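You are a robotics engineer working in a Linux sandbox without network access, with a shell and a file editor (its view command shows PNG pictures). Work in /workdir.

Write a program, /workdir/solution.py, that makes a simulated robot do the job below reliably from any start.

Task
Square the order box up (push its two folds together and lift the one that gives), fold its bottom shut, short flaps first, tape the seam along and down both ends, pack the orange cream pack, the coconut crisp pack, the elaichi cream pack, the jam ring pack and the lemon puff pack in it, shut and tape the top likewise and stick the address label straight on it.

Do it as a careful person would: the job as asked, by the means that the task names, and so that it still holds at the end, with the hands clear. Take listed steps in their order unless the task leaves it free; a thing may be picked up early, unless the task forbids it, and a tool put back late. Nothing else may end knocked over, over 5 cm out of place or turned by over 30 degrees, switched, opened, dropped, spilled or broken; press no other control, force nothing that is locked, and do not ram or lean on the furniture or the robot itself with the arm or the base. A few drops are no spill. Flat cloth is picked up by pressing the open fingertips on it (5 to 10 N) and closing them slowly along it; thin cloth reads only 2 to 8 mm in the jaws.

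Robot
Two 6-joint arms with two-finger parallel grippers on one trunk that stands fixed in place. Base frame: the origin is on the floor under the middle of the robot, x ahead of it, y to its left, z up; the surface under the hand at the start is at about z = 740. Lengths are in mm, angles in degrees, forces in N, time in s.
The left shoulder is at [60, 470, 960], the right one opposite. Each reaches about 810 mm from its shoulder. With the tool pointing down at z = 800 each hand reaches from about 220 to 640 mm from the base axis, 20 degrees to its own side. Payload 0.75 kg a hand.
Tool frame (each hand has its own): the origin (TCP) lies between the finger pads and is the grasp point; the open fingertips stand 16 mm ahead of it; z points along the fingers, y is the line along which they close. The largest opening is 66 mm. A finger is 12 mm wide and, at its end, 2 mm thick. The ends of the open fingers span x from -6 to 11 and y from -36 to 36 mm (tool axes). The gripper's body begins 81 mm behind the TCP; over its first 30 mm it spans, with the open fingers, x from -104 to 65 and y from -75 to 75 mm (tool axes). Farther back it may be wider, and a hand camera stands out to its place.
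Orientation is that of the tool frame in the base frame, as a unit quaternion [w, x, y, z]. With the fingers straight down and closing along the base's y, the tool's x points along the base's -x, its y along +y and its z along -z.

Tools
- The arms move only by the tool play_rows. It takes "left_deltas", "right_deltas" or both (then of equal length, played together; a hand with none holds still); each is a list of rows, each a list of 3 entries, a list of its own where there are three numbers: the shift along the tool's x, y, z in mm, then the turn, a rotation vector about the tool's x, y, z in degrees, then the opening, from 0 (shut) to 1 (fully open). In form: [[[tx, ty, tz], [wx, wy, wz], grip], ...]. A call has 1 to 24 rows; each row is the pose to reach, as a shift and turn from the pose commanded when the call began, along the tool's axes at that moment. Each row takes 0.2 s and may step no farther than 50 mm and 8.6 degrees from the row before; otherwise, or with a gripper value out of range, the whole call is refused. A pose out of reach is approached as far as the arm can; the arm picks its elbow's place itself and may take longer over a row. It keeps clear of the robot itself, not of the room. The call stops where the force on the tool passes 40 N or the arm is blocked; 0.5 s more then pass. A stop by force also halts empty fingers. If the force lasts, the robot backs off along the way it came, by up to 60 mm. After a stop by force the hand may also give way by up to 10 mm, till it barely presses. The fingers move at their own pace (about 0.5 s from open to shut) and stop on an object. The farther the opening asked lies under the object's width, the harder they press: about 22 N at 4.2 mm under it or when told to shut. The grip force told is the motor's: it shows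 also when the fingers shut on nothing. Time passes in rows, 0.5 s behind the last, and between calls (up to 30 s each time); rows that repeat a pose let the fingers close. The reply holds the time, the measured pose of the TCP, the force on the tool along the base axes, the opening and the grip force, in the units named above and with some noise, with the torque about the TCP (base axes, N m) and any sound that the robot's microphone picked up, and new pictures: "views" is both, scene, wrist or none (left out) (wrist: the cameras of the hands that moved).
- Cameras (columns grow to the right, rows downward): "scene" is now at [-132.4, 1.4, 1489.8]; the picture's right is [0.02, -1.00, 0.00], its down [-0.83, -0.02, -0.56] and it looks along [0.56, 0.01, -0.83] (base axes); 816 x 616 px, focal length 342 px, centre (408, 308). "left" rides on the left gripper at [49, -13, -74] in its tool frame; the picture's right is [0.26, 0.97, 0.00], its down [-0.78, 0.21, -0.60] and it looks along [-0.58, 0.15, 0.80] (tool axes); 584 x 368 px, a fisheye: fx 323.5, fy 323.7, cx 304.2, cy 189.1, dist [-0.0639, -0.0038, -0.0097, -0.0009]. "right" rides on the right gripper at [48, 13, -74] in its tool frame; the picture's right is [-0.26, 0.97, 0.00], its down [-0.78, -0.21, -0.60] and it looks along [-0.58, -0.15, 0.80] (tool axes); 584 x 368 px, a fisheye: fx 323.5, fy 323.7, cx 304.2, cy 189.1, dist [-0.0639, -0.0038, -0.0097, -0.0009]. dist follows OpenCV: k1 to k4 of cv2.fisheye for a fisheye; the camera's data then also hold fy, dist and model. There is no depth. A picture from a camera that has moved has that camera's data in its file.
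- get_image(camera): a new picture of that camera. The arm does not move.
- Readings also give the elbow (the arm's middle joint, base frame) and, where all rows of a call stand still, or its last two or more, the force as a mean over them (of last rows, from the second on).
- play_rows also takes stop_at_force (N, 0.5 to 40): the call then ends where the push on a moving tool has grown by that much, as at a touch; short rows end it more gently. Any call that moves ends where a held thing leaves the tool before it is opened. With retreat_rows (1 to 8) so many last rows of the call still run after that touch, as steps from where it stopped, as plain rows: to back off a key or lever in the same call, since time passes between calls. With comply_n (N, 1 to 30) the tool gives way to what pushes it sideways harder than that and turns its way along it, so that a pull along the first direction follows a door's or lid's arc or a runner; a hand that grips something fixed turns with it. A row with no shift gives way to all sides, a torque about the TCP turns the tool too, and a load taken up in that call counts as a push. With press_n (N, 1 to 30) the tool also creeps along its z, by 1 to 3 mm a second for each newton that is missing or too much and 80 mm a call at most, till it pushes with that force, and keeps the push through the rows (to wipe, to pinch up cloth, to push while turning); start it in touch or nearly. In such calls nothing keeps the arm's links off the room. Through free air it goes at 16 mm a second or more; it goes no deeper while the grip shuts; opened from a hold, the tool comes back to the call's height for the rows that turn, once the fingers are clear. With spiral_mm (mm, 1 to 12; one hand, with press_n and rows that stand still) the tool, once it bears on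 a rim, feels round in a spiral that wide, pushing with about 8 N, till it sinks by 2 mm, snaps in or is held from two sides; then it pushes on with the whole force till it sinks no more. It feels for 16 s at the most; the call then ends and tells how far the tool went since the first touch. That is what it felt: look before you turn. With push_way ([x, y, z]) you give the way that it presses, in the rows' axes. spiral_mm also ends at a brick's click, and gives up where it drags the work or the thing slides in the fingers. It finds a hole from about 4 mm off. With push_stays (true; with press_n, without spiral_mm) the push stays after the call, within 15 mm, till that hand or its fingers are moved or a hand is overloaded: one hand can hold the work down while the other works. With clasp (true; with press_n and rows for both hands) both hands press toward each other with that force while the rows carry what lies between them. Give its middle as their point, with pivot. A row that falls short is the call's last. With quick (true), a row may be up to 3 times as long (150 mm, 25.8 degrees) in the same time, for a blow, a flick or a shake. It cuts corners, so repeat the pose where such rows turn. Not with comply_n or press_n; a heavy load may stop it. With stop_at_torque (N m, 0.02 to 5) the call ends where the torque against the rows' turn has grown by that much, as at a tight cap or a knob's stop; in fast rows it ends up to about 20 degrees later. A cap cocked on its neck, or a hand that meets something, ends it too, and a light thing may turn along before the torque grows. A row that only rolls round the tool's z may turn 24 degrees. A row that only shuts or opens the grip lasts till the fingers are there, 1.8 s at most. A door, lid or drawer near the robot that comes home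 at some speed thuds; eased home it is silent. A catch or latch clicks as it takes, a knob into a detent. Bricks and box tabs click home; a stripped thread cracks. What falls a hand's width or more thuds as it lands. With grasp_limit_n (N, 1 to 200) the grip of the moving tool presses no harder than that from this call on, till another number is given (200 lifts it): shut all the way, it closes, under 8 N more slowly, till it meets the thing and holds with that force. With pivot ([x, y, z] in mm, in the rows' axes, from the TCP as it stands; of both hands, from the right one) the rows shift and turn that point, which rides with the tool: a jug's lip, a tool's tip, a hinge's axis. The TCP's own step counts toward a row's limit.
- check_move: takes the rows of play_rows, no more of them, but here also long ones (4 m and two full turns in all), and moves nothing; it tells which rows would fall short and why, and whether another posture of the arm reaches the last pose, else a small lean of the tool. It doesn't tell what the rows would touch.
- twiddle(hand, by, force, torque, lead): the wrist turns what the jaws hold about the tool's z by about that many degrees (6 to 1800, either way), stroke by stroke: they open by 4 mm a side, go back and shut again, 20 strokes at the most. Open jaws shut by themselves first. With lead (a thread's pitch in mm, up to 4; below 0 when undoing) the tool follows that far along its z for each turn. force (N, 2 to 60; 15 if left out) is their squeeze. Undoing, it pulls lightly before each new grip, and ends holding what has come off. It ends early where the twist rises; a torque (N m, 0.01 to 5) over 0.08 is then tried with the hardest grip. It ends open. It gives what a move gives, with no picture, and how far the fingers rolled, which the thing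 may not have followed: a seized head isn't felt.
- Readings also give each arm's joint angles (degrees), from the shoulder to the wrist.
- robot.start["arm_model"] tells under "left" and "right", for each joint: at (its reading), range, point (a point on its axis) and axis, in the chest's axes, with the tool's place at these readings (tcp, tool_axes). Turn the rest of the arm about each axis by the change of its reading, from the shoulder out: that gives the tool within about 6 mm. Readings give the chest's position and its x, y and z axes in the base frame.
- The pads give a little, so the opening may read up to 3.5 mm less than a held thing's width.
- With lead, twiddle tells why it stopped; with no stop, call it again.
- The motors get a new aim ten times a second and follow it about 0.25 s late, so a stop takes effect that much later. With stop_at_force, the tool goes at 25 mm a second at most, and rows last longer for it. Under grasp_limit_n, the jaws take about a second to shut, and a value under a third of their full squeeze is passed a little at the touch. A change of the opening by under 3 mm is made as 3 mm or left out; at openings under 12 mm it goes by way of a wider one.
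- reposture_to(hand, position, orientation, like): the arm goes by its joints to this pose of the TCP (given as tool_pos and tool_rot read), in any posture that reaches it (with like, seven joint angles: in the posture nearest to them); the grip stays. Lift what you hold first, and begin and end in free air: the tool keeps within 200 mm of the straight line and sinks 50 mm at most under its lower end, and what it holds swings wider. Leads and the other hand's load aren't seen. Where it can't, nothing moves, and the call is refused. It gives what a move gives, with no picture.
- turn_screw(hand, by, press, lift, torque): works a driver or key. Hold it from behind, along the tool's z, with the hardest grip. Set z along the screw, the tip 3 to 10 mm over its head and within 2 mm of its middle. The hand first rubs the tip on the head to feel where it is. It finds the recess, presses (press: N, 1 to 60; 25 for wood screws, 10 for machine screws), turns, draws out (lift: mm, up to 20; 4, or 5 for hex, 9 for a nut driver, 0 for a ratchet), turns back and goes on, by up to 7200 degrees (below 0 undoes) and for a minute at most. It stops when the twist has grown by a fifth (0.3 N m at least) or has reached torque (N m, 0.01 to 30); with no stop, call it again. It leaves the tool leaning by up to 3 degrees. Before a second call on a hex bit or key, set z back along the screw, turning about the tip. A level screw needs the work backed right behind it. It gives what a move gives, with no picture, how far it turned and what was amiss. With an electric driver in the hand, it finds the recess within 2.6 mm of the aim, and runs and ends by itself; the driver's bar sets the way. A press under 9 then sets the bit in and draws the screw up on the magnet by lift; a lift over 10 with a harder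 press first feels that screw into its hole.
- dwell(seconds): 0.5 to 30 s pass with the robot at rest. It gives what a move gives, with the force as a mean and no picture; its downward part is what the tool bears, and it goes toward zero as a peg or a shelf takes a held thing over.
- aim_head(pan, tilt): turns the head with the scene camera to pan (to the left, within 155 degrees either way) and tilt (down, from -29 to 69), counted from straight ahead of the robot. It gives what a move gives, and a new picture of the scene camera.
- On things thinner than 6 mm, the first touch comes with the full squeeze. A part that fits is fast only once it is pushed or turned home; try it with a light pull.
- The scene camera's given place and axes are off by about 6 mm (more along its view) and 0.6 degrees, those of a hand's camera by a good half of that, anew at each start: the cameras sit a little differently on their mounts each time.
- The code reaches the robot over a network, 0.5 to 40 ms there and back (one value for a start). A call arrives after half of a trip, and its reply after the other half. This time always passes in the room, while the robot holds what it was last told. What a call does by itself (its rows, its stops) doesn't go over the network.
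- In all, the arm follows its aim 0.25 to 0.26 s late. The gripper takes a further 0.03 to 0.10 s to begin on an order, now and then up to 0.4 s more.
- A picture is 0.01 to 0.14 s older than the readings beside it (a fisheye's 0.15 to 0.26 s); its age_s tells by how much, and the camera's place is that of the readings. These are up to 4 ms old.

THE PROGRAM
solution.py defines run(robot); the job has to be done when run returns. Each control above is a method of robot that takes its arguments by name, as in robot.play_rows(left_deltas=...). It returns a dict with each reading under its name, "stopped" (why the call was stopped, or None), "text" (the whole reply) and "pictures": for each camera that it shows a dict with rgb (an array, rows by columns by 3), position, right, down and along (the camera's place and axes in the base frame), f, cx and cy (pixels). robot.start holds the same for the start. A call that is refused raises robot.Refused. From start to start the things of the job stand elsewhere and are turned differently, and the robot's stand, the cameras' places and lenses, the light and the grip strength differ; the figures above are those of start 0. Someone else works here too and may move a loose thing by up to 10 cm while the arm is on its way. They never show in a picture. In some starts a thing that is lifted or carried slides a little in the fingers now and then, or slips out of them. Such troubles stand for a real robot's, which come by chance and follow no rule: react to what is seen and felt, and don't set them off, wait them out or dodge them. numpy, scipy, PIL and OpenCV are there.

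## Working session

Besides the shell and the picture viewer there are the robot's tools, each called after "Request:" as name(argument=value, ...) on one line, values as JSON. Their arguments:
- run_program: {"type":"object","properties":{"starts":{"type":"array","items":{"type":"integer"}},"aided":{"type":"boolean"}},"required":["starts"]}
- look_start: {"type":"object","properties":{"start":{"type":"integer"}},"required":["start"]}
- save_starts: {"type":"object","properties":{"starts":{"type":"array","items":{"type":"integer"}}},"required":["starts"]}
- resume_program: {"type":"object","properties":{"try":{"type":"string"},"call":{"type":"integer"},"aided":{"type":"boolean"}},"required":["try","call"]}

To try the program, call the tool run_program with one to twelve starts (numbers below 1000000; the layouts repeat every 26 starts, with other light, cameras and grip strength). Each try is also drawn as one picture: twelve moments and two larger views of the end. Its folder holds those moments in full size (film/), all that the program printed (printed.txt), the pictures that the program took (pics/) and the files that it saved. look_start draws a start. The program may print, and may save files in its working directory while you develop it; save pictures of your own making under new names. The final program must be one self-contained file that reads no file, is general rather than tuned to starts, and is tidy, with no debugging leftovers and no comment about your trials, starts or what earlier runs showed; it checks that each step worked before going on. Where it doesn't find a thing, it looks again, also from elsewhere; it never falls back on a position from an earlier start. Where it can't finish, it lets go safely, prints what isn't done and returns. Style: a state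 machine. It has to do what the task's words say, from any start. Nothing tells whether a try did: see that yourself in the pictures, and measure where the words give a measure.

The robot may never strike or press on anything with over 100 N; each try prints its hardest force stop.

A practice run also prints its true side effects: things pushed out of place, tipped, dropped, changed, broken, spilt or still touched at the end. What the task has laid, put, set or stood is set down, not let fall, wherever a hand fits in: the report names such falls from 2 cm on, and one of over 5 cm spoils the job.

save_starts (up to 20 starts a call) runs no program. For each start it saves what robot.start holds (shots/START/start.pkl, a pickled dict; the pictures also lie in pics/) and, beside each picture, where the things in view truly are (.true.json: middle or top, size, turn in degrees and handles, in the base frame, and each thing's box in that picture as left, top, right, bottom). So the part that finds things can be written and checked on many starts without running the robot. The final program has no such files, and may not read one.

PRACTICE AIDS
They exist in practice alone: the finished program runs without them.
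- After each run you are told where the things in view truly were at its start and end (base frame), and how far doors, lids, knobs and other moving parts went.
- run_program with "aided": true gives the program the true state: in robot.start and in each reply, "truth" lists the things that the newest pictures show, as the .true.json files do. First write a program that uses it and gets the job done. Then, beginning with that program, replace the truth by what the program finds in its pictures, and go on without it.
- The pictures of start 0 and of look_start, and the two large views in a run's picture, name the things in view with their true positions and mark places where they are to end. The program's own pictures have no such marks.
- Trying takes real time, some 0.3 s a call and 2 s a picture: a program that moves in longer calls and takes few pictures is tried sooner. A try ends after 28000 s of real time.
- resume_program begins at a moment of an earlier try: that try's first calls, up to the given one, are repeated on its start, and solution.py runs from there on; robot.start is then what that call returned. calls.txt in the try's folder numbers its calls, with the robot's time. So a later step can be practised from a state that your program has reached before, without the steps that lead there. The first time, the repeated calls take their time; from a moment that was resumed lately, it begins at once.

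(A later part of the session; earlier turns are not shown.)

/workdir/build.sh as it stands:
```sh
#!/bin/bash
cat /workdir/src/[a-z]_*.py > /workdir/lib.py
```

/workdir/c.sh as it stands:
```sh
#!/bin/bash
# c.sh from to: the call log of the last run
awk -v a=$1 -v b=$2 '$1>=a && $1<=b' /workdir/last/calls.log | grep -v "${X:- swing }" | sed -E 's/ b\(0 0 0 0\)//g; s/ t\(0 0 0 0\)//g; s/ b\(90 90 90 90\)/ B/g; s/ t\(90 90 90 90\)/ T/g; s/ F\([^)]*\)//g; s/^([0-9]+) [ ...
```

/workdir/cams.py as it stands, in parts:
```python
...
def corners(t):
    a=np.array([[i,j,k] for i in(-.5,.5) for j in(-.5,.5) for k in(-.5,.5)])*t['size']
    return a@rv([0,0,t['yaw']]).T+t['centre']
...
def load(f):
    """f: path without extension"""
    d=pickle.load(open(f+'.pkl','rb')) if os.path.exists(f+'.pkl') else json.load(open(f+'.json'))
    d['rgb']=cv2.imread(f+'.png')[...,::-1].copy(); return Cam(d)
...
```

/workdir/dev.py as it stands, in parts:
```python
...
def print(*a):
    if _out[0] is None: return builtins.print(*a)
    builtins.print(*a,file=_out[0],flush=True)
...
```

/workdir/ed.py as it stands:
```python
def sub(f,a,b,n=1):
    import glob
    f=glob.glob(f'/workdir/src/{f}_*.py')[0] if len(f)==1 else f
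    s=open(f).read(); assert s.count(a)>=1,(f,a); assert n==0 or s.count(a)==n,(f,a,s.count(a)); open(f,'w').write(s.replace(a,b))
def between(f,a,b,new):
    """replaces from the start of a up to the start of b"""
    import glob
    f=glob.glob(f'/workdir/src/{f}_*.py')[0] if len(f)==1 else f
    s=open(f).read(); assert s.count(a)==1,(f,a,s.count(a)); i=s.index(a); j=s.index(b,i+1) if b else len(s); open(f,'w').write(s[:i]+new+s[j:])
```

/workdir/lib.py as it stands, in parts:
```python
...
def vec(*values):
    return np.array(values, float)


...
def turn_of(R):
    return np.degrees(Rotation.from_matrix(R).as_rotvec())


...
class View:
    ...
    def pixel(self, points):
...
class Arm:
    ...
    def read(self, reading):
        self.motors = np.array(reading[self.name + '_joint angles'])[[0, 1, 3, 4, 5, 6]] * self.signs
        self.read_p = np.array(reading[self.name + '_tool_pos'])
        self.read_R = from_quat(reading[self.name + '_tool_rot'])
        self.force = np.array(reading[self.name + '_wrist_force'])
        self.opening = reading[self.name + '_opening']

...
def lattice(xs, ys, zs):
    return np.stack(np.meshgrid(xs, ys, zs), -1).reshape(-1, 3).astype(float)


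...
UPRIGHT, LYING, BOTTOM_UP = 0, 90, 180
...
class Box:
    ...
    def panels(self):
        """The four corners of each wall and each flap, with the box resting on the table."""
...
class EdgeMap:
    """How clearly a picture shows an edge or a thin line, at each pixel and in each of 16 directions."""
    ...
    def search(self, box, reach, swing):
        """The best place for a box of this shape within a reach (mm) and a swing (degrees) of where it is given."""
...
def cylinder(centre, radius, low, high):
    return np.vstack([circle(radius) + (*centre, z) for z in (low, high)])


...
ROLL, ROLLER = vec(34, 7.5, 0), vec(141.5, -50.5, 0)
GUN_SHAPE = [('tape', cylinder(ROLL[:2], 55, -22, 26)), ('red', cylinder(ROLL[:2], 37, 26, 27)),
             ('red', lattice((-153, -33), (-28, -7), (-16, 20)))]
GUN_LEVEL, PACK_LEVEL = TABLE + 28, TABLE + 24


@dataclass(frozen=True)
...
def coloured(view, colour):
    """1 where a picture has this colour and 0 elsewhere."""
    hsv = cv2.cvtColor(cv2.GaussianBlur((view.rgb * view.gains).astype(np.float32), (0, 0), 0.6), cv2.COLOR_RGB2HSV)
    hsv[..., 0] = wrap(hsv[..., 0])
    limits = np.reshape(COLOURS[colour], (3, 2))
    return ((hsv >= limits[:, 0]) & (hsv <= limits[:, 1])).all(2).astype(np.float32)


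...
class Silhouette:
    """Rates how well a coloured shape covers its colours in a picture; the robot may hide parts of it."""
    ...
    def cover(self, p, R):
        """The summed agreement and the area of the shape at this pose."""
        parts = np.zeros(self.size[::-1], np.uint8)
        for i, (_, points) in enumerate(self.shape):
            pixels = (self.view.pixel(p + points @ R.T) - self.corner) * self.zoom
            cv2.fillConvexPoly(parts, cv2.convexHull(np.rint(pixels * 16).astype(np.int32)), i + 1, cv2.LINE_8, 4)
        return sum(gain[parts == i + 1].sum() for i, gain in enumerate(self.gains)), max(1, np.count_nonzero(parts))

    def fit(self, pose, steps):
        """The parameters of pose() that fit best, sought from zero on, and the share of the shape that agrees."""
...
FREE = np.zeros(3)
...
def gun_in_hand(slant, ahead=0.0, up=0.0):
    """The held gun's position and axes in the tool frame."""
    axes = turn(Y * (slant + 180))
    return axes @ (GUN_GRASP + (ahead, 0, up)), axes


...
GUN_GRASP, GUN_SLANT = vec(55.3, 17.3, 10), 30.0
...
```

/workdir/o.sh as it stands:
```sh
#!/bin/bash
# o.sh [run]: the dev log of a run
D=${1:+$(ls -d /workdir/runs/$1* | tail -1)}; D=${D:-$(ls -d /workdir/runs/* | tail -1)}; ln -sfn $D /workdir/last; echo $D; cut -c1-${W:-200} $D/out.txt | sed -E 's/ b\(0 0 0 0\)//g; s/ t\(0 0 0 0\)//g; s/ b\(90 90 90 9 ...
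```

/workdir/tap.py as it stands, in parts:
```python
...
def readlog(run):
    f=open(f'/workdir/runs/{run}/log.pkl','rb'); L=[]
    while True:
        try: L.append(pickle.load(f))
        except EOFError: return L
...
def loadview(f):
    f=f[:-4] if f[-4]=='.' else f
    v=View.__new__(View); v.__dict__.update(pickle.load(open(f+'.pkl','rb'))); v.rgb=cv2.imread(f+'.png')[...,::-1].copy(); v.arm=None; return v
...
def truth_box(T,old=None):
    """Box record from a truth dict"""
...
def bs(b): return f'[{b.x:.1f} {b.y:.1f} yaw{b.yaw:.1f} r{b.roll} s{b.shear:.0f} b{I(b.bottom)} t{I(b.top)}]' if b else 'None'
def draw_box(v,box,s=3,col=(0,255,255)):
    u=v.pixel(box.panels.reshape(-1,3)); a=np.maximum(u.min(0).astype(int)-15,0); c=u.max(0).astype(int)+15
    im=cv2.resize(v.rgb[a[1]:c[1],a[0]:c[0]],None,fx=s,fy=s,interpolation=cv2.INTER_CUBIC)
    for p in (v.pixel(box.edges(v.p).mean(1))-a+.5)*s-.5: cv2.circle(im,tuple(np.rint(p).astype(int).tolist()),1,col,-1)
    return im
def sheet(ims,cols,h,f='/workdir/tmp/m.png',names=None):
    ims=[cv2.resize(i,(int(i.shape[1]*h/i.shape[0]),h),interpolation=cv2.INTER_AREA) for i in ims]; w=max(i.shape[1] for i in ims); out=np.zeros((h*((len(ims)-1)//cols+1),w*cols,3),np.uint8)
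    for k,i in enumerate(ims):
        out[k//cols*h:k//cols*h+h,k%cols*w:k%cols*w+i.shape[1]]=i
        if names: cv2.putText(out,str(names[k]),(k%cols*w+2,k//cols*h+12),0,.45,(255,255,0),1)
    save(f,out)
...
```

View /workdir/runs/074_start2/p/275_scene.png

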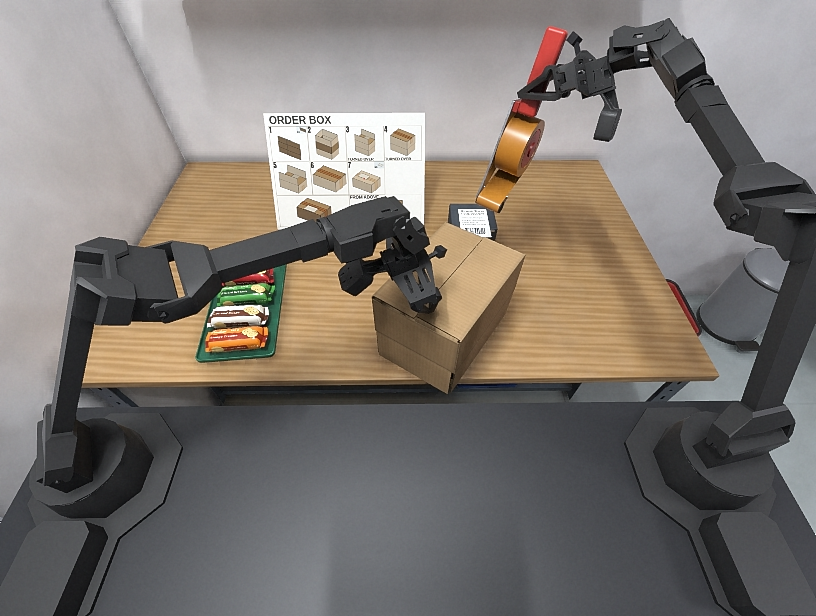

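```bash
cd /workdir && cat src/e_box.py | sed -n 1,185p; ./o.sh 074 | tail -20; X=zzz ./c.sh 265 280
```

```text
# ------------------------------------------------------------ seeing the box

UPRIGHT, LYING, BOTTOM_UP = 0, 90, 180
OPEN, SHUT = (0, 0, 0, 0), (90, 90, 90, 90)
FLAP = 91.0


@dataclass(frozen=True)
class Box:
    """The order box. Its axes are its length, front to back, and bottom to top.

    Walls and flaps are listed as front, left, back, right; a flap is open at 0 and shut at 90 degrees."""
    x: float
    y: float
    yaw: float
    roll: float = LYING
    shear: float = 90.0
    bottom: tuple = OPEN
    top: tuple = OPEN

    @cached_property
    def axes(self):
        return turn(Z * self.yaw) @ turn(X * self.roll)

    @cached_property
    def panels(self):
        """The four corners of each wall and each flap, with the box resting on the table."""
        side = vec(-cosd(self.shear), sind(self.shear), 0) * 180
        folds = [vec(-130, -90, 0), vec(130, -90, 0), vec(130, -90, 0) + side, vec(-130, -90, 0) + side]
        walls, flaps = [], []
        for i in range(4):
            out = np.cross(unit(folds[(i + 1) % 4] - folds[i]), Z)
            a, b = folds[i] + 2 * out, folds[(i + 1) % 4] + 2 * out
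            half = Z * (49 if i % 2 else 53)
            walls.append([a - half, b - half, b + half, a + half])
            for up, angle in ((-1, self.bottom[i]), (1, self.top[i])):
                reach = FLAP * (Z * up * cosd(angle) - out * sind(angle))
                flaps.append([a + up * half, a + up * half + reach, b + up * half + reach, b + up * half])
        corners = np.array(walls + flaps) @ self.axes.T
        return corners + vec(self.x, self.y, TABLE + 2 - corners[..., 2].min())

    @property
    def centre(self):
        return self.panels[0].mean(0) + 92 * self.axes[:, 1]

    @property
    def level_axes(self):
        """The directions along and across the box on the table."""
        return turn(Z * self.yaw).T[:2]

    @property
    def end(self):
        """Which end is up."""
        return 'bottom' if self.roll == BOTTOM_UP else 'top'

    @property
    def lid(self):
        """The middle of the upper face."""
        return self.centre + Z * (180 * sind(self.shear) - 87 if self.roll == LYING else 55)

    @property
    def block(self):
        axes = turn(Z * self.yaw)
        corners = self.panels.reshape(-1, 3) @ axes
        return Block(axes @ (corners.min(0) + corners.max(0)) / 2, np.ptp(corners, axis=0) + 4, axes)

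    def at(self, site, part=1.0):
        """The box after this part of the way to a site (x, y, yaw)."""
        return replace(self, x=self.x + (site[0] - self.x) * part, y=self.y + (site[1] - self.y) * part,
                       yaw=self.yaw + (site[2] - self.yaw) * part)

    def is_at(self, site, mm, degrees):
        return np.hypot(self.x - site[0], self.y - site[1]) < mm and abs(self.yaw - site[2]) < degrees

    def hides(self, eye, points):
        """Which points lie behind the card as seen from the eye."""
        origin = self.panels[:, 0]
        sides = self.panels[:, [1, 3]] - origin[:, None]
        sizes = np.linalg.norm(sides, axis=2)
        normal = np.cross(sides[:, 0], sides[:, 1]) / sizes.prod(1)[:, None]
        rays = points - eye
        depth = ((origin - eye) * normal).sum(1) / (rays @ normal.T + 1e-9)
        hits = np.einsum('npk,psk->nps', eye + depth[..., None] * rays[:, None] - origin, sides) / sizes
        behind = np.abs(np.einsum('npk,pk->np', points[:, None] - origin, normal)) > 3
        return (behind & (depth < 1) & (depth > 0) & ((hits > 1) & (hits < sizes - 1)).all(2)).any(1)

    def edges(self, eye, pitch=10.0):
        """The ends of short pieces of the edges and creases that can be seen from the eye."""
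        pieces = []
        for corners in self.panels:
            for a, b in zip(corners[:3], corners[1:]):
                marks = np.linspace(a, b, int(np.linalg.norm(b - a) / pitch) + 1)
                pieces.append(np.stack([marks[:-1], marks[1:]], 1))
        pieces = np.concatenate(pieces)
        return pieces[~self.hides(eye, pieces.mean(1))]

    def with_flap(self, end, i, angle):
        angles = list(getattr(self, end))
        angles[i] = angle
        return replace(self, **{end: tuple(angles)})


def chroma(view):
    """Log brightness, warmth (red over blue) and redness (red over green) of each pixel."""
    log = np.log(view.rgb.astype(np.float32) + 4)
    return log.mean(2), log[..., 0] - log[..., 2], log[..., 0] - log[..., 1]


class EdgeMap:
    """How clearly a picture shows an edge or a thin line, at each pixel and in each of 16 directions."""

    def __init__(self, view):
        self.view = view
        bright, warm, _ = chroma(view)
        rows, columns = np.mgrid[-10:11, -10:11].astype(np.float32)
        fine = []
        for angle in np.arange(16) * 180 / 16:
            along, across = columns * cosd(angle) + rows * sind(angle), rows * cosd(angle) - columns * sind(angle)
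            bell = np.exp(-along ** 2 / 32 - across ** 2 / 2.4)
            step, line = bell * across, bell * (across ** 2 - (bell * across ** 2).sum() / bell.sum())
            energy = np.sqrt(sum((weight * cv2.filter2D(channel, -1, kernel / np.abs(kernel).sum())) ** 2
                                 for channel, kernel, weight in ((bright, step, 1), (bright, line, 1.3), (warm, step, 2))))
            strength = energy / (energy + 0.04)
            fine.append(strength - cv2.GaussianBlur(strength, (0, 0), 4))
        self.fine = np.array(fine)
        self.wide = np.array([cv2.GaussianBlur(cv2.dilate(layer, np.ones((3, 3))), (0, 0), 1.2) for layer in fine])

    def outline(self, box, pitch=10.0):
        """A box's visible pieces of edge, and the pixels that each stands for; overlapping ones share them."""
        pieces = box.edges(self.view.p, pitch)
        ends = self.view.pixel(pieces)
        run, middle = ends[:, 1] - ends[:, 0], ends.mean(1)
        length = np.linalg.norm(run, axis=1) + 1e-6
        way, apart = run / length[:, None], middle[None] - middle[:, None]
        along = np.abs((apart * way[:, None]).sum(2))
        across = apart[..., 0] * way[:, None, 1] - apart[..., 1] * way[:, None, 0]
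        overlap = np.clip((length + length[:, None]) / 2 - along, 0, np.minimum(length, length[:, None]))
        shared = (overlap * np.exp(-across ** 2 / 8) * (way @ way.T) ** 16).sum(1)
        return pieces, length ** 2 / shared

    def strength(self, pieces, maps):
        ends = self.view.pixel(pieces)
        run, middle = ends[..., 1, :] - ends[..., 0, :], ends.mean(-2)
        layer = np.rint(np.arctan2(run[..., 1], run[..., 0]) * 16 / np.pi) % 16
        return map_coordinates(maps, [layer, middle[..., 1], middle[..., 0]], order=1)

    def rate(self, box):
        pieces, weights = self.outline(box)
        return (self.strength(pieces, self.fine) - 0.06) @ weights

    def clarity(self, box):
        pieces, weights = self.outline(box)
        return self.strength(pieces, self.fine) @ weights / weights.sum()

    def settle(self, box, reach=4.0):
        """Shifts and turns a box till its edges lie on those of the picture."""
        (pieces, weights), middle = self.outline(box), vec(box.x, box.y, 0)
        steps, best = lattice(*[(-1, 0, 1)] * 3) * (1, 1, 0.4), np.zeros(3)
        while reach > 0.2:
            tries = best + steps * reach
            turns = Rotation.from_rotvec(tries[:, 2:] * Z, degrees=True).as_matrix()
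            moved = np.einsum('tij,nej->tnei', turns, pieces - middle) + (middle + tries * (1, 1, 0))[:, None, None]
            pick = (self.strength(moved, self.fine) @ weights).argmax()
            best, reach = tries[pick], reach * (0.5 if pick == 13 else 0.95)
        return replace(box, x=box.x + best[0], y=box.y + best[1], yaw=box.yaw + best[2])

    def search(self, box, reach, swing):
        """The best place for a box of this shape within a reach (mm) and a swing (degrees) of where it is given."""
        shifts = lattice(*[np.arange(-reach, reach + 1, 8)] * 2, [0])
        found = []
        for yaw in box.yaw + np.arange(-swing, swing + 1, 3):
            pieces, weights = self.outline(replace(box, yaw=yaw), 30)
            scores = (self.strength(pieces + shifts[:, None, None], self.wide) - 0.1) @ weights
            found += [(scores[i], box.x + shifts[i, 0], box.y + shifts[i, 1], yaw) for i in scores.argsort()[-2:]]
        return max((self.settle(replace(box, x=x, y=y, yaw=yaw)) for _, x, y, yaw in sorted(found)[-5:]), key=self.rate)

    def fit_flaps(self, box, end, which, angles=range(-12, 150, 3)):
        for i in which:
            box = max((box.with_flap(end, i, angle) for angle in angles), key=self.rate)
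        return box

    def fit_shear(self, box, angles):
        return max((replace(box, shear=angle) for angle in angles), key=self.rate)
/workdir/runs/074_start2
== 206 shut_flaps try0 t=318 real=94 [389.3 -102.9 yaw138.8 r180 s89 b(1 -1 0 1)]
    208 see_box [383.8 -103.4 yaw138.7 r180 s90] c0.18 T[389.3 -102.9 yaw138.8 r180 s89 b(1 -1 0 1)]
    208 see_flaps [383.5 -103.7 yaw138.6 r180 s90 b(3 111 0 0)] T[389.3 -102.9 yaw138.8 r180 s89 b(1 -1 0 1)]
    231 see_box [380.9 -100.9 yaw138.0 r180 s90 b(0 88 0 88)] c0.22 T[386.8 -98.8 yaw137.6 r180 s90 b(0 88 0 89)]
    231 see_flaps [380.7 -100.9 yaw138.0 r180 s90 b(0 87 0 87)] T[386.8 -98.8 yaw137.6 r180 s90 b(0 87 0 89)]
    252 see_box [391.8 -93.4 yaw144.0 r180 s90 B] c0.18 T[400.4 -96.4 yaw144.4 r180 s92 B t(0 0 -1 0)]
== 252 tape_seam try0 t=428 real=166 [400.4 -96.4 yaw144.4 r180 s92 B t(0 0 -1 0)]
    254 see_box [392.5 -93.8 yaw143.9 r180 s90 B] c0.18 T[400.2 -96.4 yaw144.4 r180 s92 B t(0 0 -1 0)]
    256 see_gun (588 -463 768) 23.2 T?
    269 see_box [392.3 -93.4 yaw144.0 r180 s90 B] c0.17 T[400.1 -96.4 yaw144.4 r180 s92 B]
  !! at tape_seam:1677/see_gun_in_hand:1436
  !! 275 the tape gun is not in the hand
HALT 275
END 277 t=457 real=192
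265 take_gun:1410 R(546 -503 759) lag(1 -2 1) push(-4 1 3) o22   [400.1 -96.4 yaw144.4 r180 s92 B]
266 glide:343 swing R(542 -501 785) q(-10 31 109 48 22 -76)  
267 glide:343 swing R(541 -502 815) q(-10 26 109 40 25 -67)  
269 seek:1267 look scene
270 tape_seam:1676 swing R(597 -435 937) q(-6 21 95 43 40 3)  
271 tape_seam:1676 swing R(601 -367 1069) q(-1 16 81 45 54 73)  
272 tape_seam:1676 swing R(555 -306 1200) q(3 10 68 47 68 142)  
273 tape_seam:1676 swing R(596 -228 1184) q(11 25 50 48 69 142)  
275 see_gun_in_hand:1428 look scene
277  look scene
```

```bash
cd /workdir && cat > tmp/g1.py <<'E'
import sys; sys.path.insert(0,'/workdir')
from tap import *
v=loadview('runs/074_start2/p/275_scene.png')
job,_=pickle.load(open('runs/074_start2/snap/252.pkl','rb'))
L=readlog('074_start2'); r=[e for e in L if e['n']==274][0]['r']
job.right.read(r); p,R=job.right.pose
print(p,R,job.right.opening,v.truth.get('tape gun'))
def pose(values):
    middle, axes = gun_in_hand(GUN_SLANT + 2 + values[0], *values[1:])
    return p + R @ middle, R @ axes
S=Silhouette(v,GUN_SHAPE,*pose(FREE)); print(pose(FREE)[0],S.cover(*pose(FREE)))
val,share=S.fit(pose,vec(4,4,2)); print(val,share,pose(val)[0])
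ims=[]
for w in (FREE,val):
    im=cv2.resize(v.rgb[10:230,450:640],None,fx=3,fy=3,interpolation=cv2.INTER_CUBIC); P,A=pose(w)
    for c,pts in GUN_SHAPE:
        u=(v.pixel(P+pts@A.T)-(450,10)+.5)*3-.5; cv2.polylines(im,[cv2.convexHull(np.rint(u).astype(np.int32))],True,(0,255,255),1)
    ims.append(im)
m=np.dstack([coloured(v,c) for c in('red','tape','robot')])[10:230,450:640]; ims.append(cv2.resize((m*255).astype(np.uint8),None,fx=3,fy=3))
sheet(ims,3,600)
E
python tmp/g1.py
```

```text
[ 597.5 -227.8 1185.2] [[ 0.5  0.8  0.4]
 [ 0.3 -0.6  0.8]
 [ 0.8 -0.3 -0.5]] 21.8 None
[ 593.2 -237.1 1127.3] (np.float32(1641.3906), np.int64(28973))
[ 4.2  8.  -3. ] 0.23061884294820326 [ 595.8 -229.6 1119.2]
```

View /workdir/tmp/m.png

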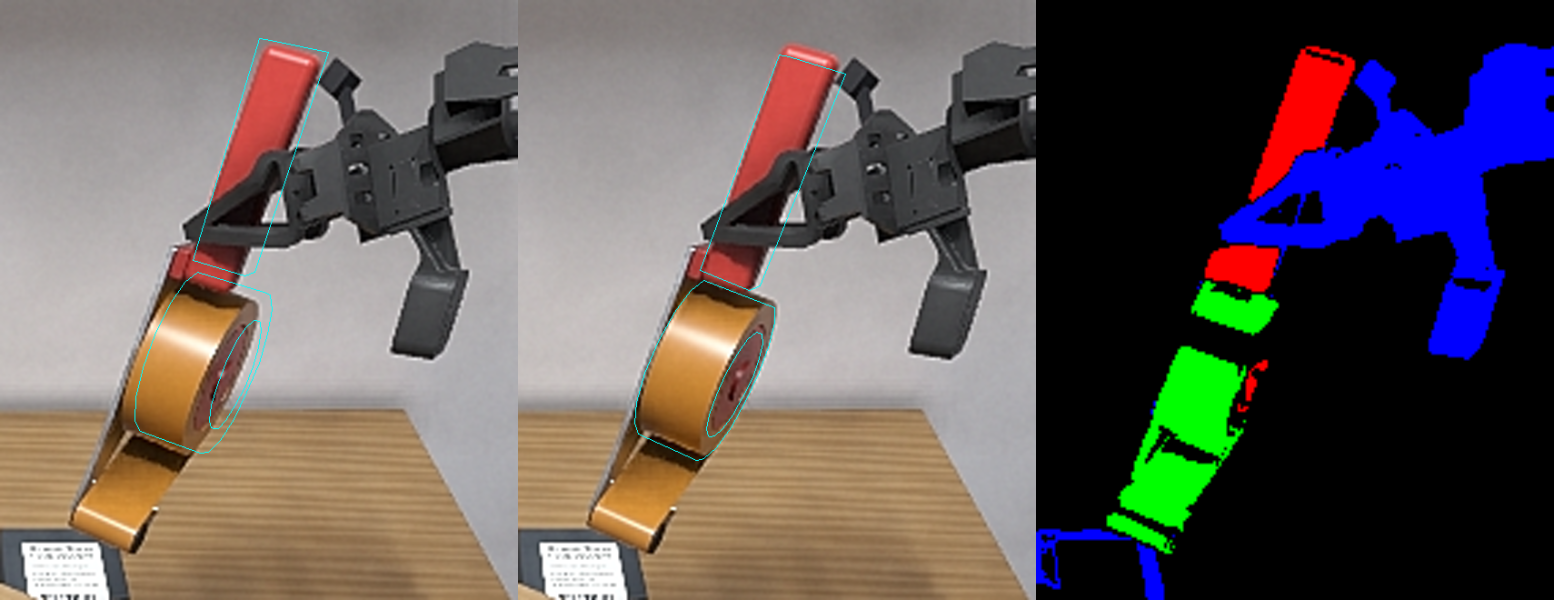

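```bash
cd /workdir && cat > tmp/g2.py <<'E'
import sys; sys.path.insert(0,'/workdir')
from tap import *
for f in ('074_start2/p/208','074_start2/p/231','074_start2/p/269'):
    v=loadview(f'runs/{f}_scene.png'); b,e=truth_box(v.truth,v.box)
    print(f,bs(b),e, v.p)
    N=('front','left','back','right')
    for i,n in enumerate(N):
        for k,j in((f'{n} wall' if i else 'order box',i),(f'{n} bottom flap',4+2*i),(f'{n} top flap',5+2*i)):
            if k in v.truth: print('  ',k,np.array(v.truth[k].get('centre') or v.truth[k]['middle'])-b.panels[j].mean(0))
v=loadview('runs/074_start2/p/269_scene.png'); b,e=truth_box(v.truth,v.box); E=EdgeMap(v); f=E.search(v.box,16,3)
sheet([draw_box(v,b,4),draw_box(v,f,4)],2,700)
job,_=pickle.load(open('runs/074_start2/snap/252.pkl','rb')); print(job.body.head_shift,turn_of(job.body.head_turn))
E
python tmp/g2.py; cat src/c_calib.py
```

```text
074_start2/p/208 [389.3 -102.9 yaw138.8 r180 s89 b(1 -1 0 1) t(0 0 0 0)] 2.500069300445375 [-135.5   -2.4 1499.1]
   order box [ 0.3  0.1 -2. ]
   front bottom flap [-0.3  0.5 -1.5]
   left wall [ 0.4 -0.4 -2. ]
   left bottom flap [-0.   0.1 -1.5]
   left top flap [ 0.4 -0.4 -2.5]
   back wall [-0.2 -0.2 -2. ]
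   back bottom flap [-0.2 -0.2 -1.5]
   right wall [-0.3  0.4 -2. ]
   right bottom flap [ 0.3 -0.2 -1.5]
   right top flap [-0.3  0.3 -2.5]
074_start2/p/231 [386.8 -98.8 yaw137.6 r180 s90 b(0 88 0 89) t(0 0 0 0)] 2.0 [-135.5   -2.4 1499.1]
   order box [-0.8 -0.2 -2. ]
   front bottom flap [-0.5  0.1 -1.5]
   right bottom flap [ 1.3  0.1 -1.9]
074_start2/p/269 [400.1 -96.4 yaw144.4 r180 s92 b(90 90 90 90) t(0 0 0 0)] 2.5 [-135.5   -2.5 1499.1]
   order box [ 0.5  0.2 -2. ]
   front bottom flap [ 0.   0.2 -1.8]
   left wall [-0.1 -0.2 -2. ]
   left bottom flap [ 0. -0. -2.]
   left top flap [ 0.9 -0.2 -2.5]
   back wall [-0.4 -0.  -2. ]
   back bottom flap [ 0.1 -0.  -1.8]
   right bottom flap [-0.9  0.2 -2. ]
[-7.1 -2.5  4.4] [-0.  -0.5 -0.9]


# ------------------------------------------------------------- calibration

LABEL_LEVEL = TABLE + 75
REST = {'left': vec(14, -29, 110, 0, 99, 14), 'right': vec(-14, -29, 110, 0, 99, -14)}
SURVEY = {'left': [(-30, -22, 123, -6, 63, -62), (-57, -10, 104, 20, 69, -150), (-43, 35, 35, 11, 64, -135),
                   (-44, 38, 70, 17, 112, -45), (-18, 4, 132, 140, 27, -24), (-66, 19, 115, 68, 68, 120),
                   (-37, 18, 70, 14, 60, 89), (2, 8, 120, -72, 57, 30)],
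          'right': [(21, -24, 126, 35, 44, 23), (18, 10, 117, 79, 33, -17), (36, 52, 60, 92, 38, -20),
                    (50, 58, 25, -16, 77, 20), (74, 60, 37, -72, 102, -25), (72, 21, 92, -28, 36, -3),
                    (18, 7, 87, -6, 42, -150), (7, 29, 72, 51, 89, 19)]}


def finger_mask(views):
    """True where the pictures of one hand show the room and not its own fingers."""
    bright = np.percentile([view.rgb.max(2) for view in views], 70, axis=0)
    return cv2.erode((bright > 0.5 * np.median(bright[:120, 200:400])).astype(np.uint8), np.ones((9, 9))) > 0


def match_features(views, masks):
    """Each view's key points, and the pairs of them that look alike in two views."""
    sift = cv2.SIFT_create(1500, contrastThreshold=0.012)
    pixels, looks, pairs = [], [], {}
    for view, mask in zip(views, masks):
        keys, look = sift.detectAndCompute(cv2.cvtColor(view.rgb, cv2.COLOR_RGB2GRAY), mask)
        if look is None or len(keys) < 10:
            raise Trouble('a camera shows nothing')
        pixels.append(np.array([key.pt for key in keys]) - 0.25)
        looks.append(np.sqrt(look / look.sum(1, keepdims=True)))
    for i in range(len(views)):
        for j in range(i):
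            likeness = looks[i] @ looks[j].T
            rows, best = np.arange(len(likeness)), likeness.argmax(1)
            first = likeness[rows, best]
            mutual = likeness.max(0)[best] == first
            likeness[rows, best] = 0
            good = mutual & (1 - first < 0.6 * (1 - likeness.max(1)))
            pairs[i, j] = np.column_stack([rows[good], best[good]])
    return pixels, pairs


def triangulate(origins, rays):
    across = np.eye(3) - rays[:, :, None] * rays[:, None, :]
    return np.linalg.solve(across.sum(0) + 1e-9 * np.eye(3), np.einsum('nij,nj->i', across, origins))


def landmarks(views, pixels, pairs, gate):
    """Points seen in several views whose rays meet within the gate (degrees), and their sightings."""
    rays = [view.ray(p) for view, p in zip(views, pixels)]
    groups = {}
    for (i, j), found in pairs.items():
        normal = np.cross(views[j].p - views[i].p, rays[i][found[:, 0]])
        miss = np.abs((normal * rays[j][found[:, 1]]).sum(1)) / np.linalg.norm(normal, axis=1)
        for a, b in found[miss < sind(gate)].tolist():
            one, other = groups.get((i, a), {i: a}), groups.get((j, b), {j: b})
            if not one.keys() & other.keys():
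                joined = {**one, **other}
                groups.update({key: joined for key in joined.items()})
    points, sightings = [], []
    for group in {id(group): group for group in groups.values()}.values():
        origins = np.array([views[i].p for i in group])
        ways = np.array([rays[i][k] for i, k in group.items()])
        if len(group) < (3 if gate > 1 else 2) or np.ptp(ways, axis=0).max() < 0.12:
            continue
        point = triangulate(origins, ways)
        cosine = ((point - origins) * ways).sum(1) / np.linalg.norm(point - origins, axis=1)
        if cosine.min() > cosd(gate) and TABLE - 30 < point[2] < TABLE + 350 and 150 < point[0] < 1100:
            sightings += [(i, len(points), *pixels[i][k]) for i, k in group.items()]
            points.append(point)
    return np.array(points), np.array(sightings)


def adjust(views, shifts, prior, points, sightings, on_label):
    """Bundle adjustment; moves the views and returns their summed shifts and each sighting's miss."""
    seen_by, which = sightings[:, :2].astype(int).T
    count = len(views)
    for _ in range(8):
        miss, by_point = np.zeros((len(which), 2)), np.zeros((len(which), 2, 3))
        for i, view in enumerate(views):
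            own = seen_by == i
            at = view.pixel(points[which[own]])
            miss[own] = at - sightings[own, 2:]
            by_point[own] = np.stack([view.pixel(points[which[own]] + 0.01 * e) - at for e in np.eye(3)], 2) * 100
        lever = points[which] - np.array([view.p for view in views])[seen_by]
        by_view = np.concatenate([-by_point, np.radians(np.cross(by_point, lever[:, None]))], 2)
        size = np.linalg.norm(miss, axis=1)
        weight = 2 / (1 + (size / max(0.5, 1.5 * np.median(size))) ** 2)
        view_rows = np.zeros((len(which), 2, count, 6))
        view_rows[np.arange(len(which)), :, seen_by] = by_view
        view_rows = view_rows.reshape(len(which), 2, -1)
        full = np.concatenate([by_point, view_rows, miss[..., None]], 2) * np.sqrt(weight)[:, None, None]
        blocks = np.zeros((len(points), 3, full.shape[2]))
        np.add.at(blocks, which, np.einsum('nai,naj->nij', full[..., :3], full))
        blocks[on_label, 2, 2] += 0.3
        blocks[on_label, 2, -1] += 0.3 * np.clip(points[on_label, 2] - LABEL_LEVEL, -5, 5)
        solved = np.linalg.solve(blocks[..., :3] + 1e-4 * np.eye(3), blocks[..., 3:])
        flat = full[..., 3:].reshape(2 * len(which), -1)
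        normal = flat.T @ flat - blocks[..., 3:].reshape(-1, 6 * count + 1).T @ solved.reshape(-1, 6 * count + 1)
        change = -np.linalg.solve(normal[:-1, :-1] + prior, normal[:-1, -1] + prior @ shifts)
        points = points - solved @ np.append(change, 1)
        shifts = shifts + change
        for view, step in zip(views, change.reshape(-1, 6)):
            view.p, view.R = view.p + step[:3], turn(step[3:]) @ view.R
    return shifts, size


def calibrate(body, views, label):
    """Finds the joint offsets and how the cameras sit from overlapping pictures of the table."""
    for arm in body.arms:
        arm.clear = finger_mask([view for view in views if view.arm is arm])
    spread = np.concatenate([vec(1, 1, 1, 2.5, 1.5, 1.5, 2.5, 2.5, 2.5, 0.35, 0.35, 0.35)] * 2
                            + [vec(6, 6, 8, 0.6, 0.6, 0.6)]) ** 2
    model, loose = np.zeros((6 * len(views), 30)), np.eye(6 * len(views)) * 1e-3
    for i, view in enumerate(views):
        rows = slice(6 * i, 6 * i + 6)
        if view.arm is None:
            model[rows, 24:] = np.eye(6)
        else:
            first = 12 * body.arms.index(view.arm)
            joints = jacobian(view.arm.shoulder, view.q, view.p)
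            model[rows, first:first + 12] = np.hstack([joints, np.kron(np.eye(2), view.tool)])
            loose[rows, rows] += joints * vec(0.03, 0.03, 0.03, 0.05, 0.05, 0.05) ** 2 @ joints.T
    prior = np.linalg.inv(model * spread @ model.T + loose)
    pixels, pairs = match_features(views, [view.arm and view.arm.clear.astype(np.uint8) for view in views])
    shifts = np.zeros(6 * len(views))
    for gate in (5.0, 1.5, 0.5, 0.4):
        points, sightings = landmarks(views, pixels, pairs, gate)
        if len(points) < 40:
            raise Trouble('too few landmarks to calibrate on')
        on_label = (np.abs(points - label) < (45, 30, 8)).all(1) & (gate < 1)
        shifts, miss = adjust(views, shifts, prior, points, sightings, on_label)
    found = spread * (model.T @ prior @ shifts)
    for arm, own in zip(body.arms, found[:24].reshape(2, 12)):
        arm.offset, arm.goal_q = arm.offset + own[:6], arm.goal_q + own[:6]
        arm.mount = (arm.mount[0] + own[6:9], turn(own[9:]) @ arm.mount[1])
    body.head_shift, body.head_turn = body.head_shift + found[24:27], turn(found[27:]) @ body.head_turn
    return np.bincount(sightings[miss < 1.5, 0].astype(int), minlength=len(views))
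```

View /workdir/tmp/m.png

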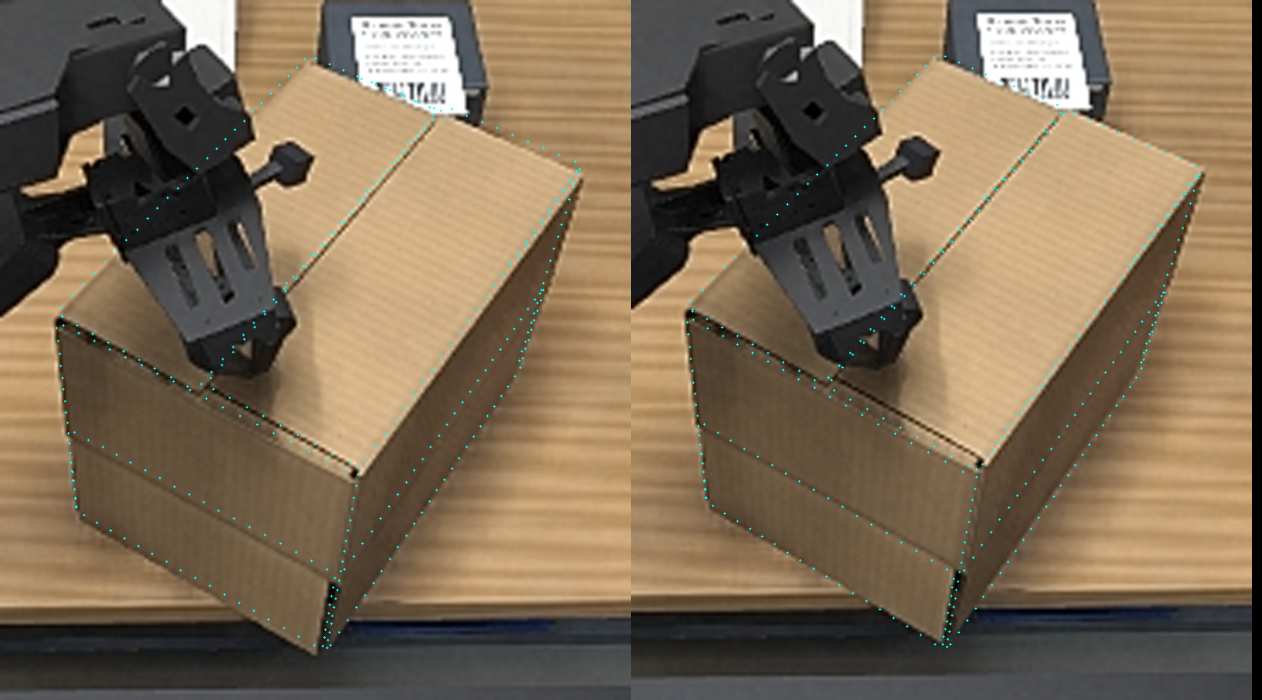

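```bash
cd /workdir && python - <<'E'
from ed import *
sub('e',"TABLE + 2 - corners[..., 2].min())","TABLE + 2 * (self.roll != BOTTOM_UP) - corners[..., 2].min())")
sub('f',"""GUN_SHAPE = [('tape', cylinder(ROLL[:2], 55, -22, 26)), ('red', cylinder(ROLL[:2], 37, 26, 27)),
             ('red', lattice((-153, -33), (-28, -7), (-16, 20)))]
""","""GUN_SHAPE = [('tape', cylinder(ROLL[:2], 55, -22, 26)), ('red', cylinder(ROLL[:2], 37, 26, 27)),
             ('red', lattice((-153, -33), (-28, -7), (-16, 20)))]
HELD_GUN_SHAPE = [('tape', np.vstack([cylinder(ROLLER[:2], 12, -22, 26), cylinder((27, -46), 1, -22, 26)])),
                  GUN_SHAPE[0], GUN_SHAPE[2]]
""")
E
./build.sh; sed -i 's/S=Silhouette(v,GUN_SHAPE,\*pose(FREE))/S=Silhouette(v,HELD_GUN_SHAPE,*pose(FREE),float(sys.argv[1]))/; s/in GUN_SHAPE/in HELD_GUN_SHAPE/' tmp/g1.py; python - <<'E'
import sys; sys.path.insert(0,'/workdir')
from tap import *
L=readlog('074_start2')
for e in L[-8:]:
    for t in e['r'].get('truth',[]):
        if 'gun' in t['name']: print(e['n'],t)
E
for m in 1.0 0.3 0.6; do python tmp/g1.py $m | tail -1; done
```

```text
270 {'name': 'red tape gun', 'centre': [657.0, -444.0, 941.0], 'size': [307.0, 125.0, 58.0], 'yaw': -19.0, 'tilt': 42, 'foot_top_z': [838.0, 1043.0], 'handles': [[565.0, -427.0, 956.0]]}
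271 {'name': 'red tape gun', 'centre': [638.0, -394.0, 1034.0], 'size': [307.0, 125.0, 58.0], 'yaw': -39.0, 'tilt': 78, 'foot_top_z': [868.0, 1201.0], 'handles': [[584.0, -360.0, 1105.0]]}
272 {'name': 'red tape gun', 'centre': [552.0, -308.0, 1143.0], 'size': [307.0, 125.0, 58.0], 'yaw': 133.0, 'tilt': 91, 'foot_top_z': [978.0, 1309.0], 'handles': [[559.0, -318.0, 1238.0]]}
273 {'name': 'red tape gun', 'centre': [596.0, -230.0, 1127.0], 'size': [307.0, 125.0, 58.0], 'yaw': 134.0, 'tilt': 93, 'foot_top_z': [961.0, 1293.0], 'handles': [[600.0, -240.0, 1221.0]]}
274 {'name': 'red tape gun', 'centre': [597.0, -230.0, 1128.0], 'size': [307.0, 125.0, 58.0], 'yaw': 133.0, 'tilt': 93, 'foot_top_z': [962.0, 1295.0], 'handles': [[601.0, -240.0, 1223.0]]}
275 {'name': 'red tape gun', 'centre': [597.0, -230.0, 1128.0], 'size': [307.0, 125.0, 58.0], 'yaw': 133.0, 'tilt': 93, 'foot_top_z': [962.0, 1295.0], 'handles': [[601.0, -240.0, 1223.0]]}
276 {'name': 'red tape gun', 'centre': [597.0, -230.0, 1128.0], 'size': [307.0, 125.0, 58.0], 'yaw': 133.0, 'tilt': 93, 'foot_top_z': [962.0, 1295.0], 'handles': [[601.0, -240.0, 1223.0]]}
277 {'name': 'red tape gun', 'centre': [597.0, -230.0, 1128.0], 'size': [307.0, 125.0, 58.0], 'yaw': 133.0, 'tilt': 93, 'foot_top_z': [962.0, 1295.0], 'handles': [[601.0, -240.0, 1223.0]]}
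[ 3.2  8.  -2.2] 0.24537428927186178 [ 594.8 -231.1 1119.2]
[ 2.   8.5 -6. ] 0.4742440268352434 [ 596.1 -229.1 1119. ]
[ 3.2  8.  -2.5] 0.37467304782188965 [ 594.9 -230.9 1119.3]
```

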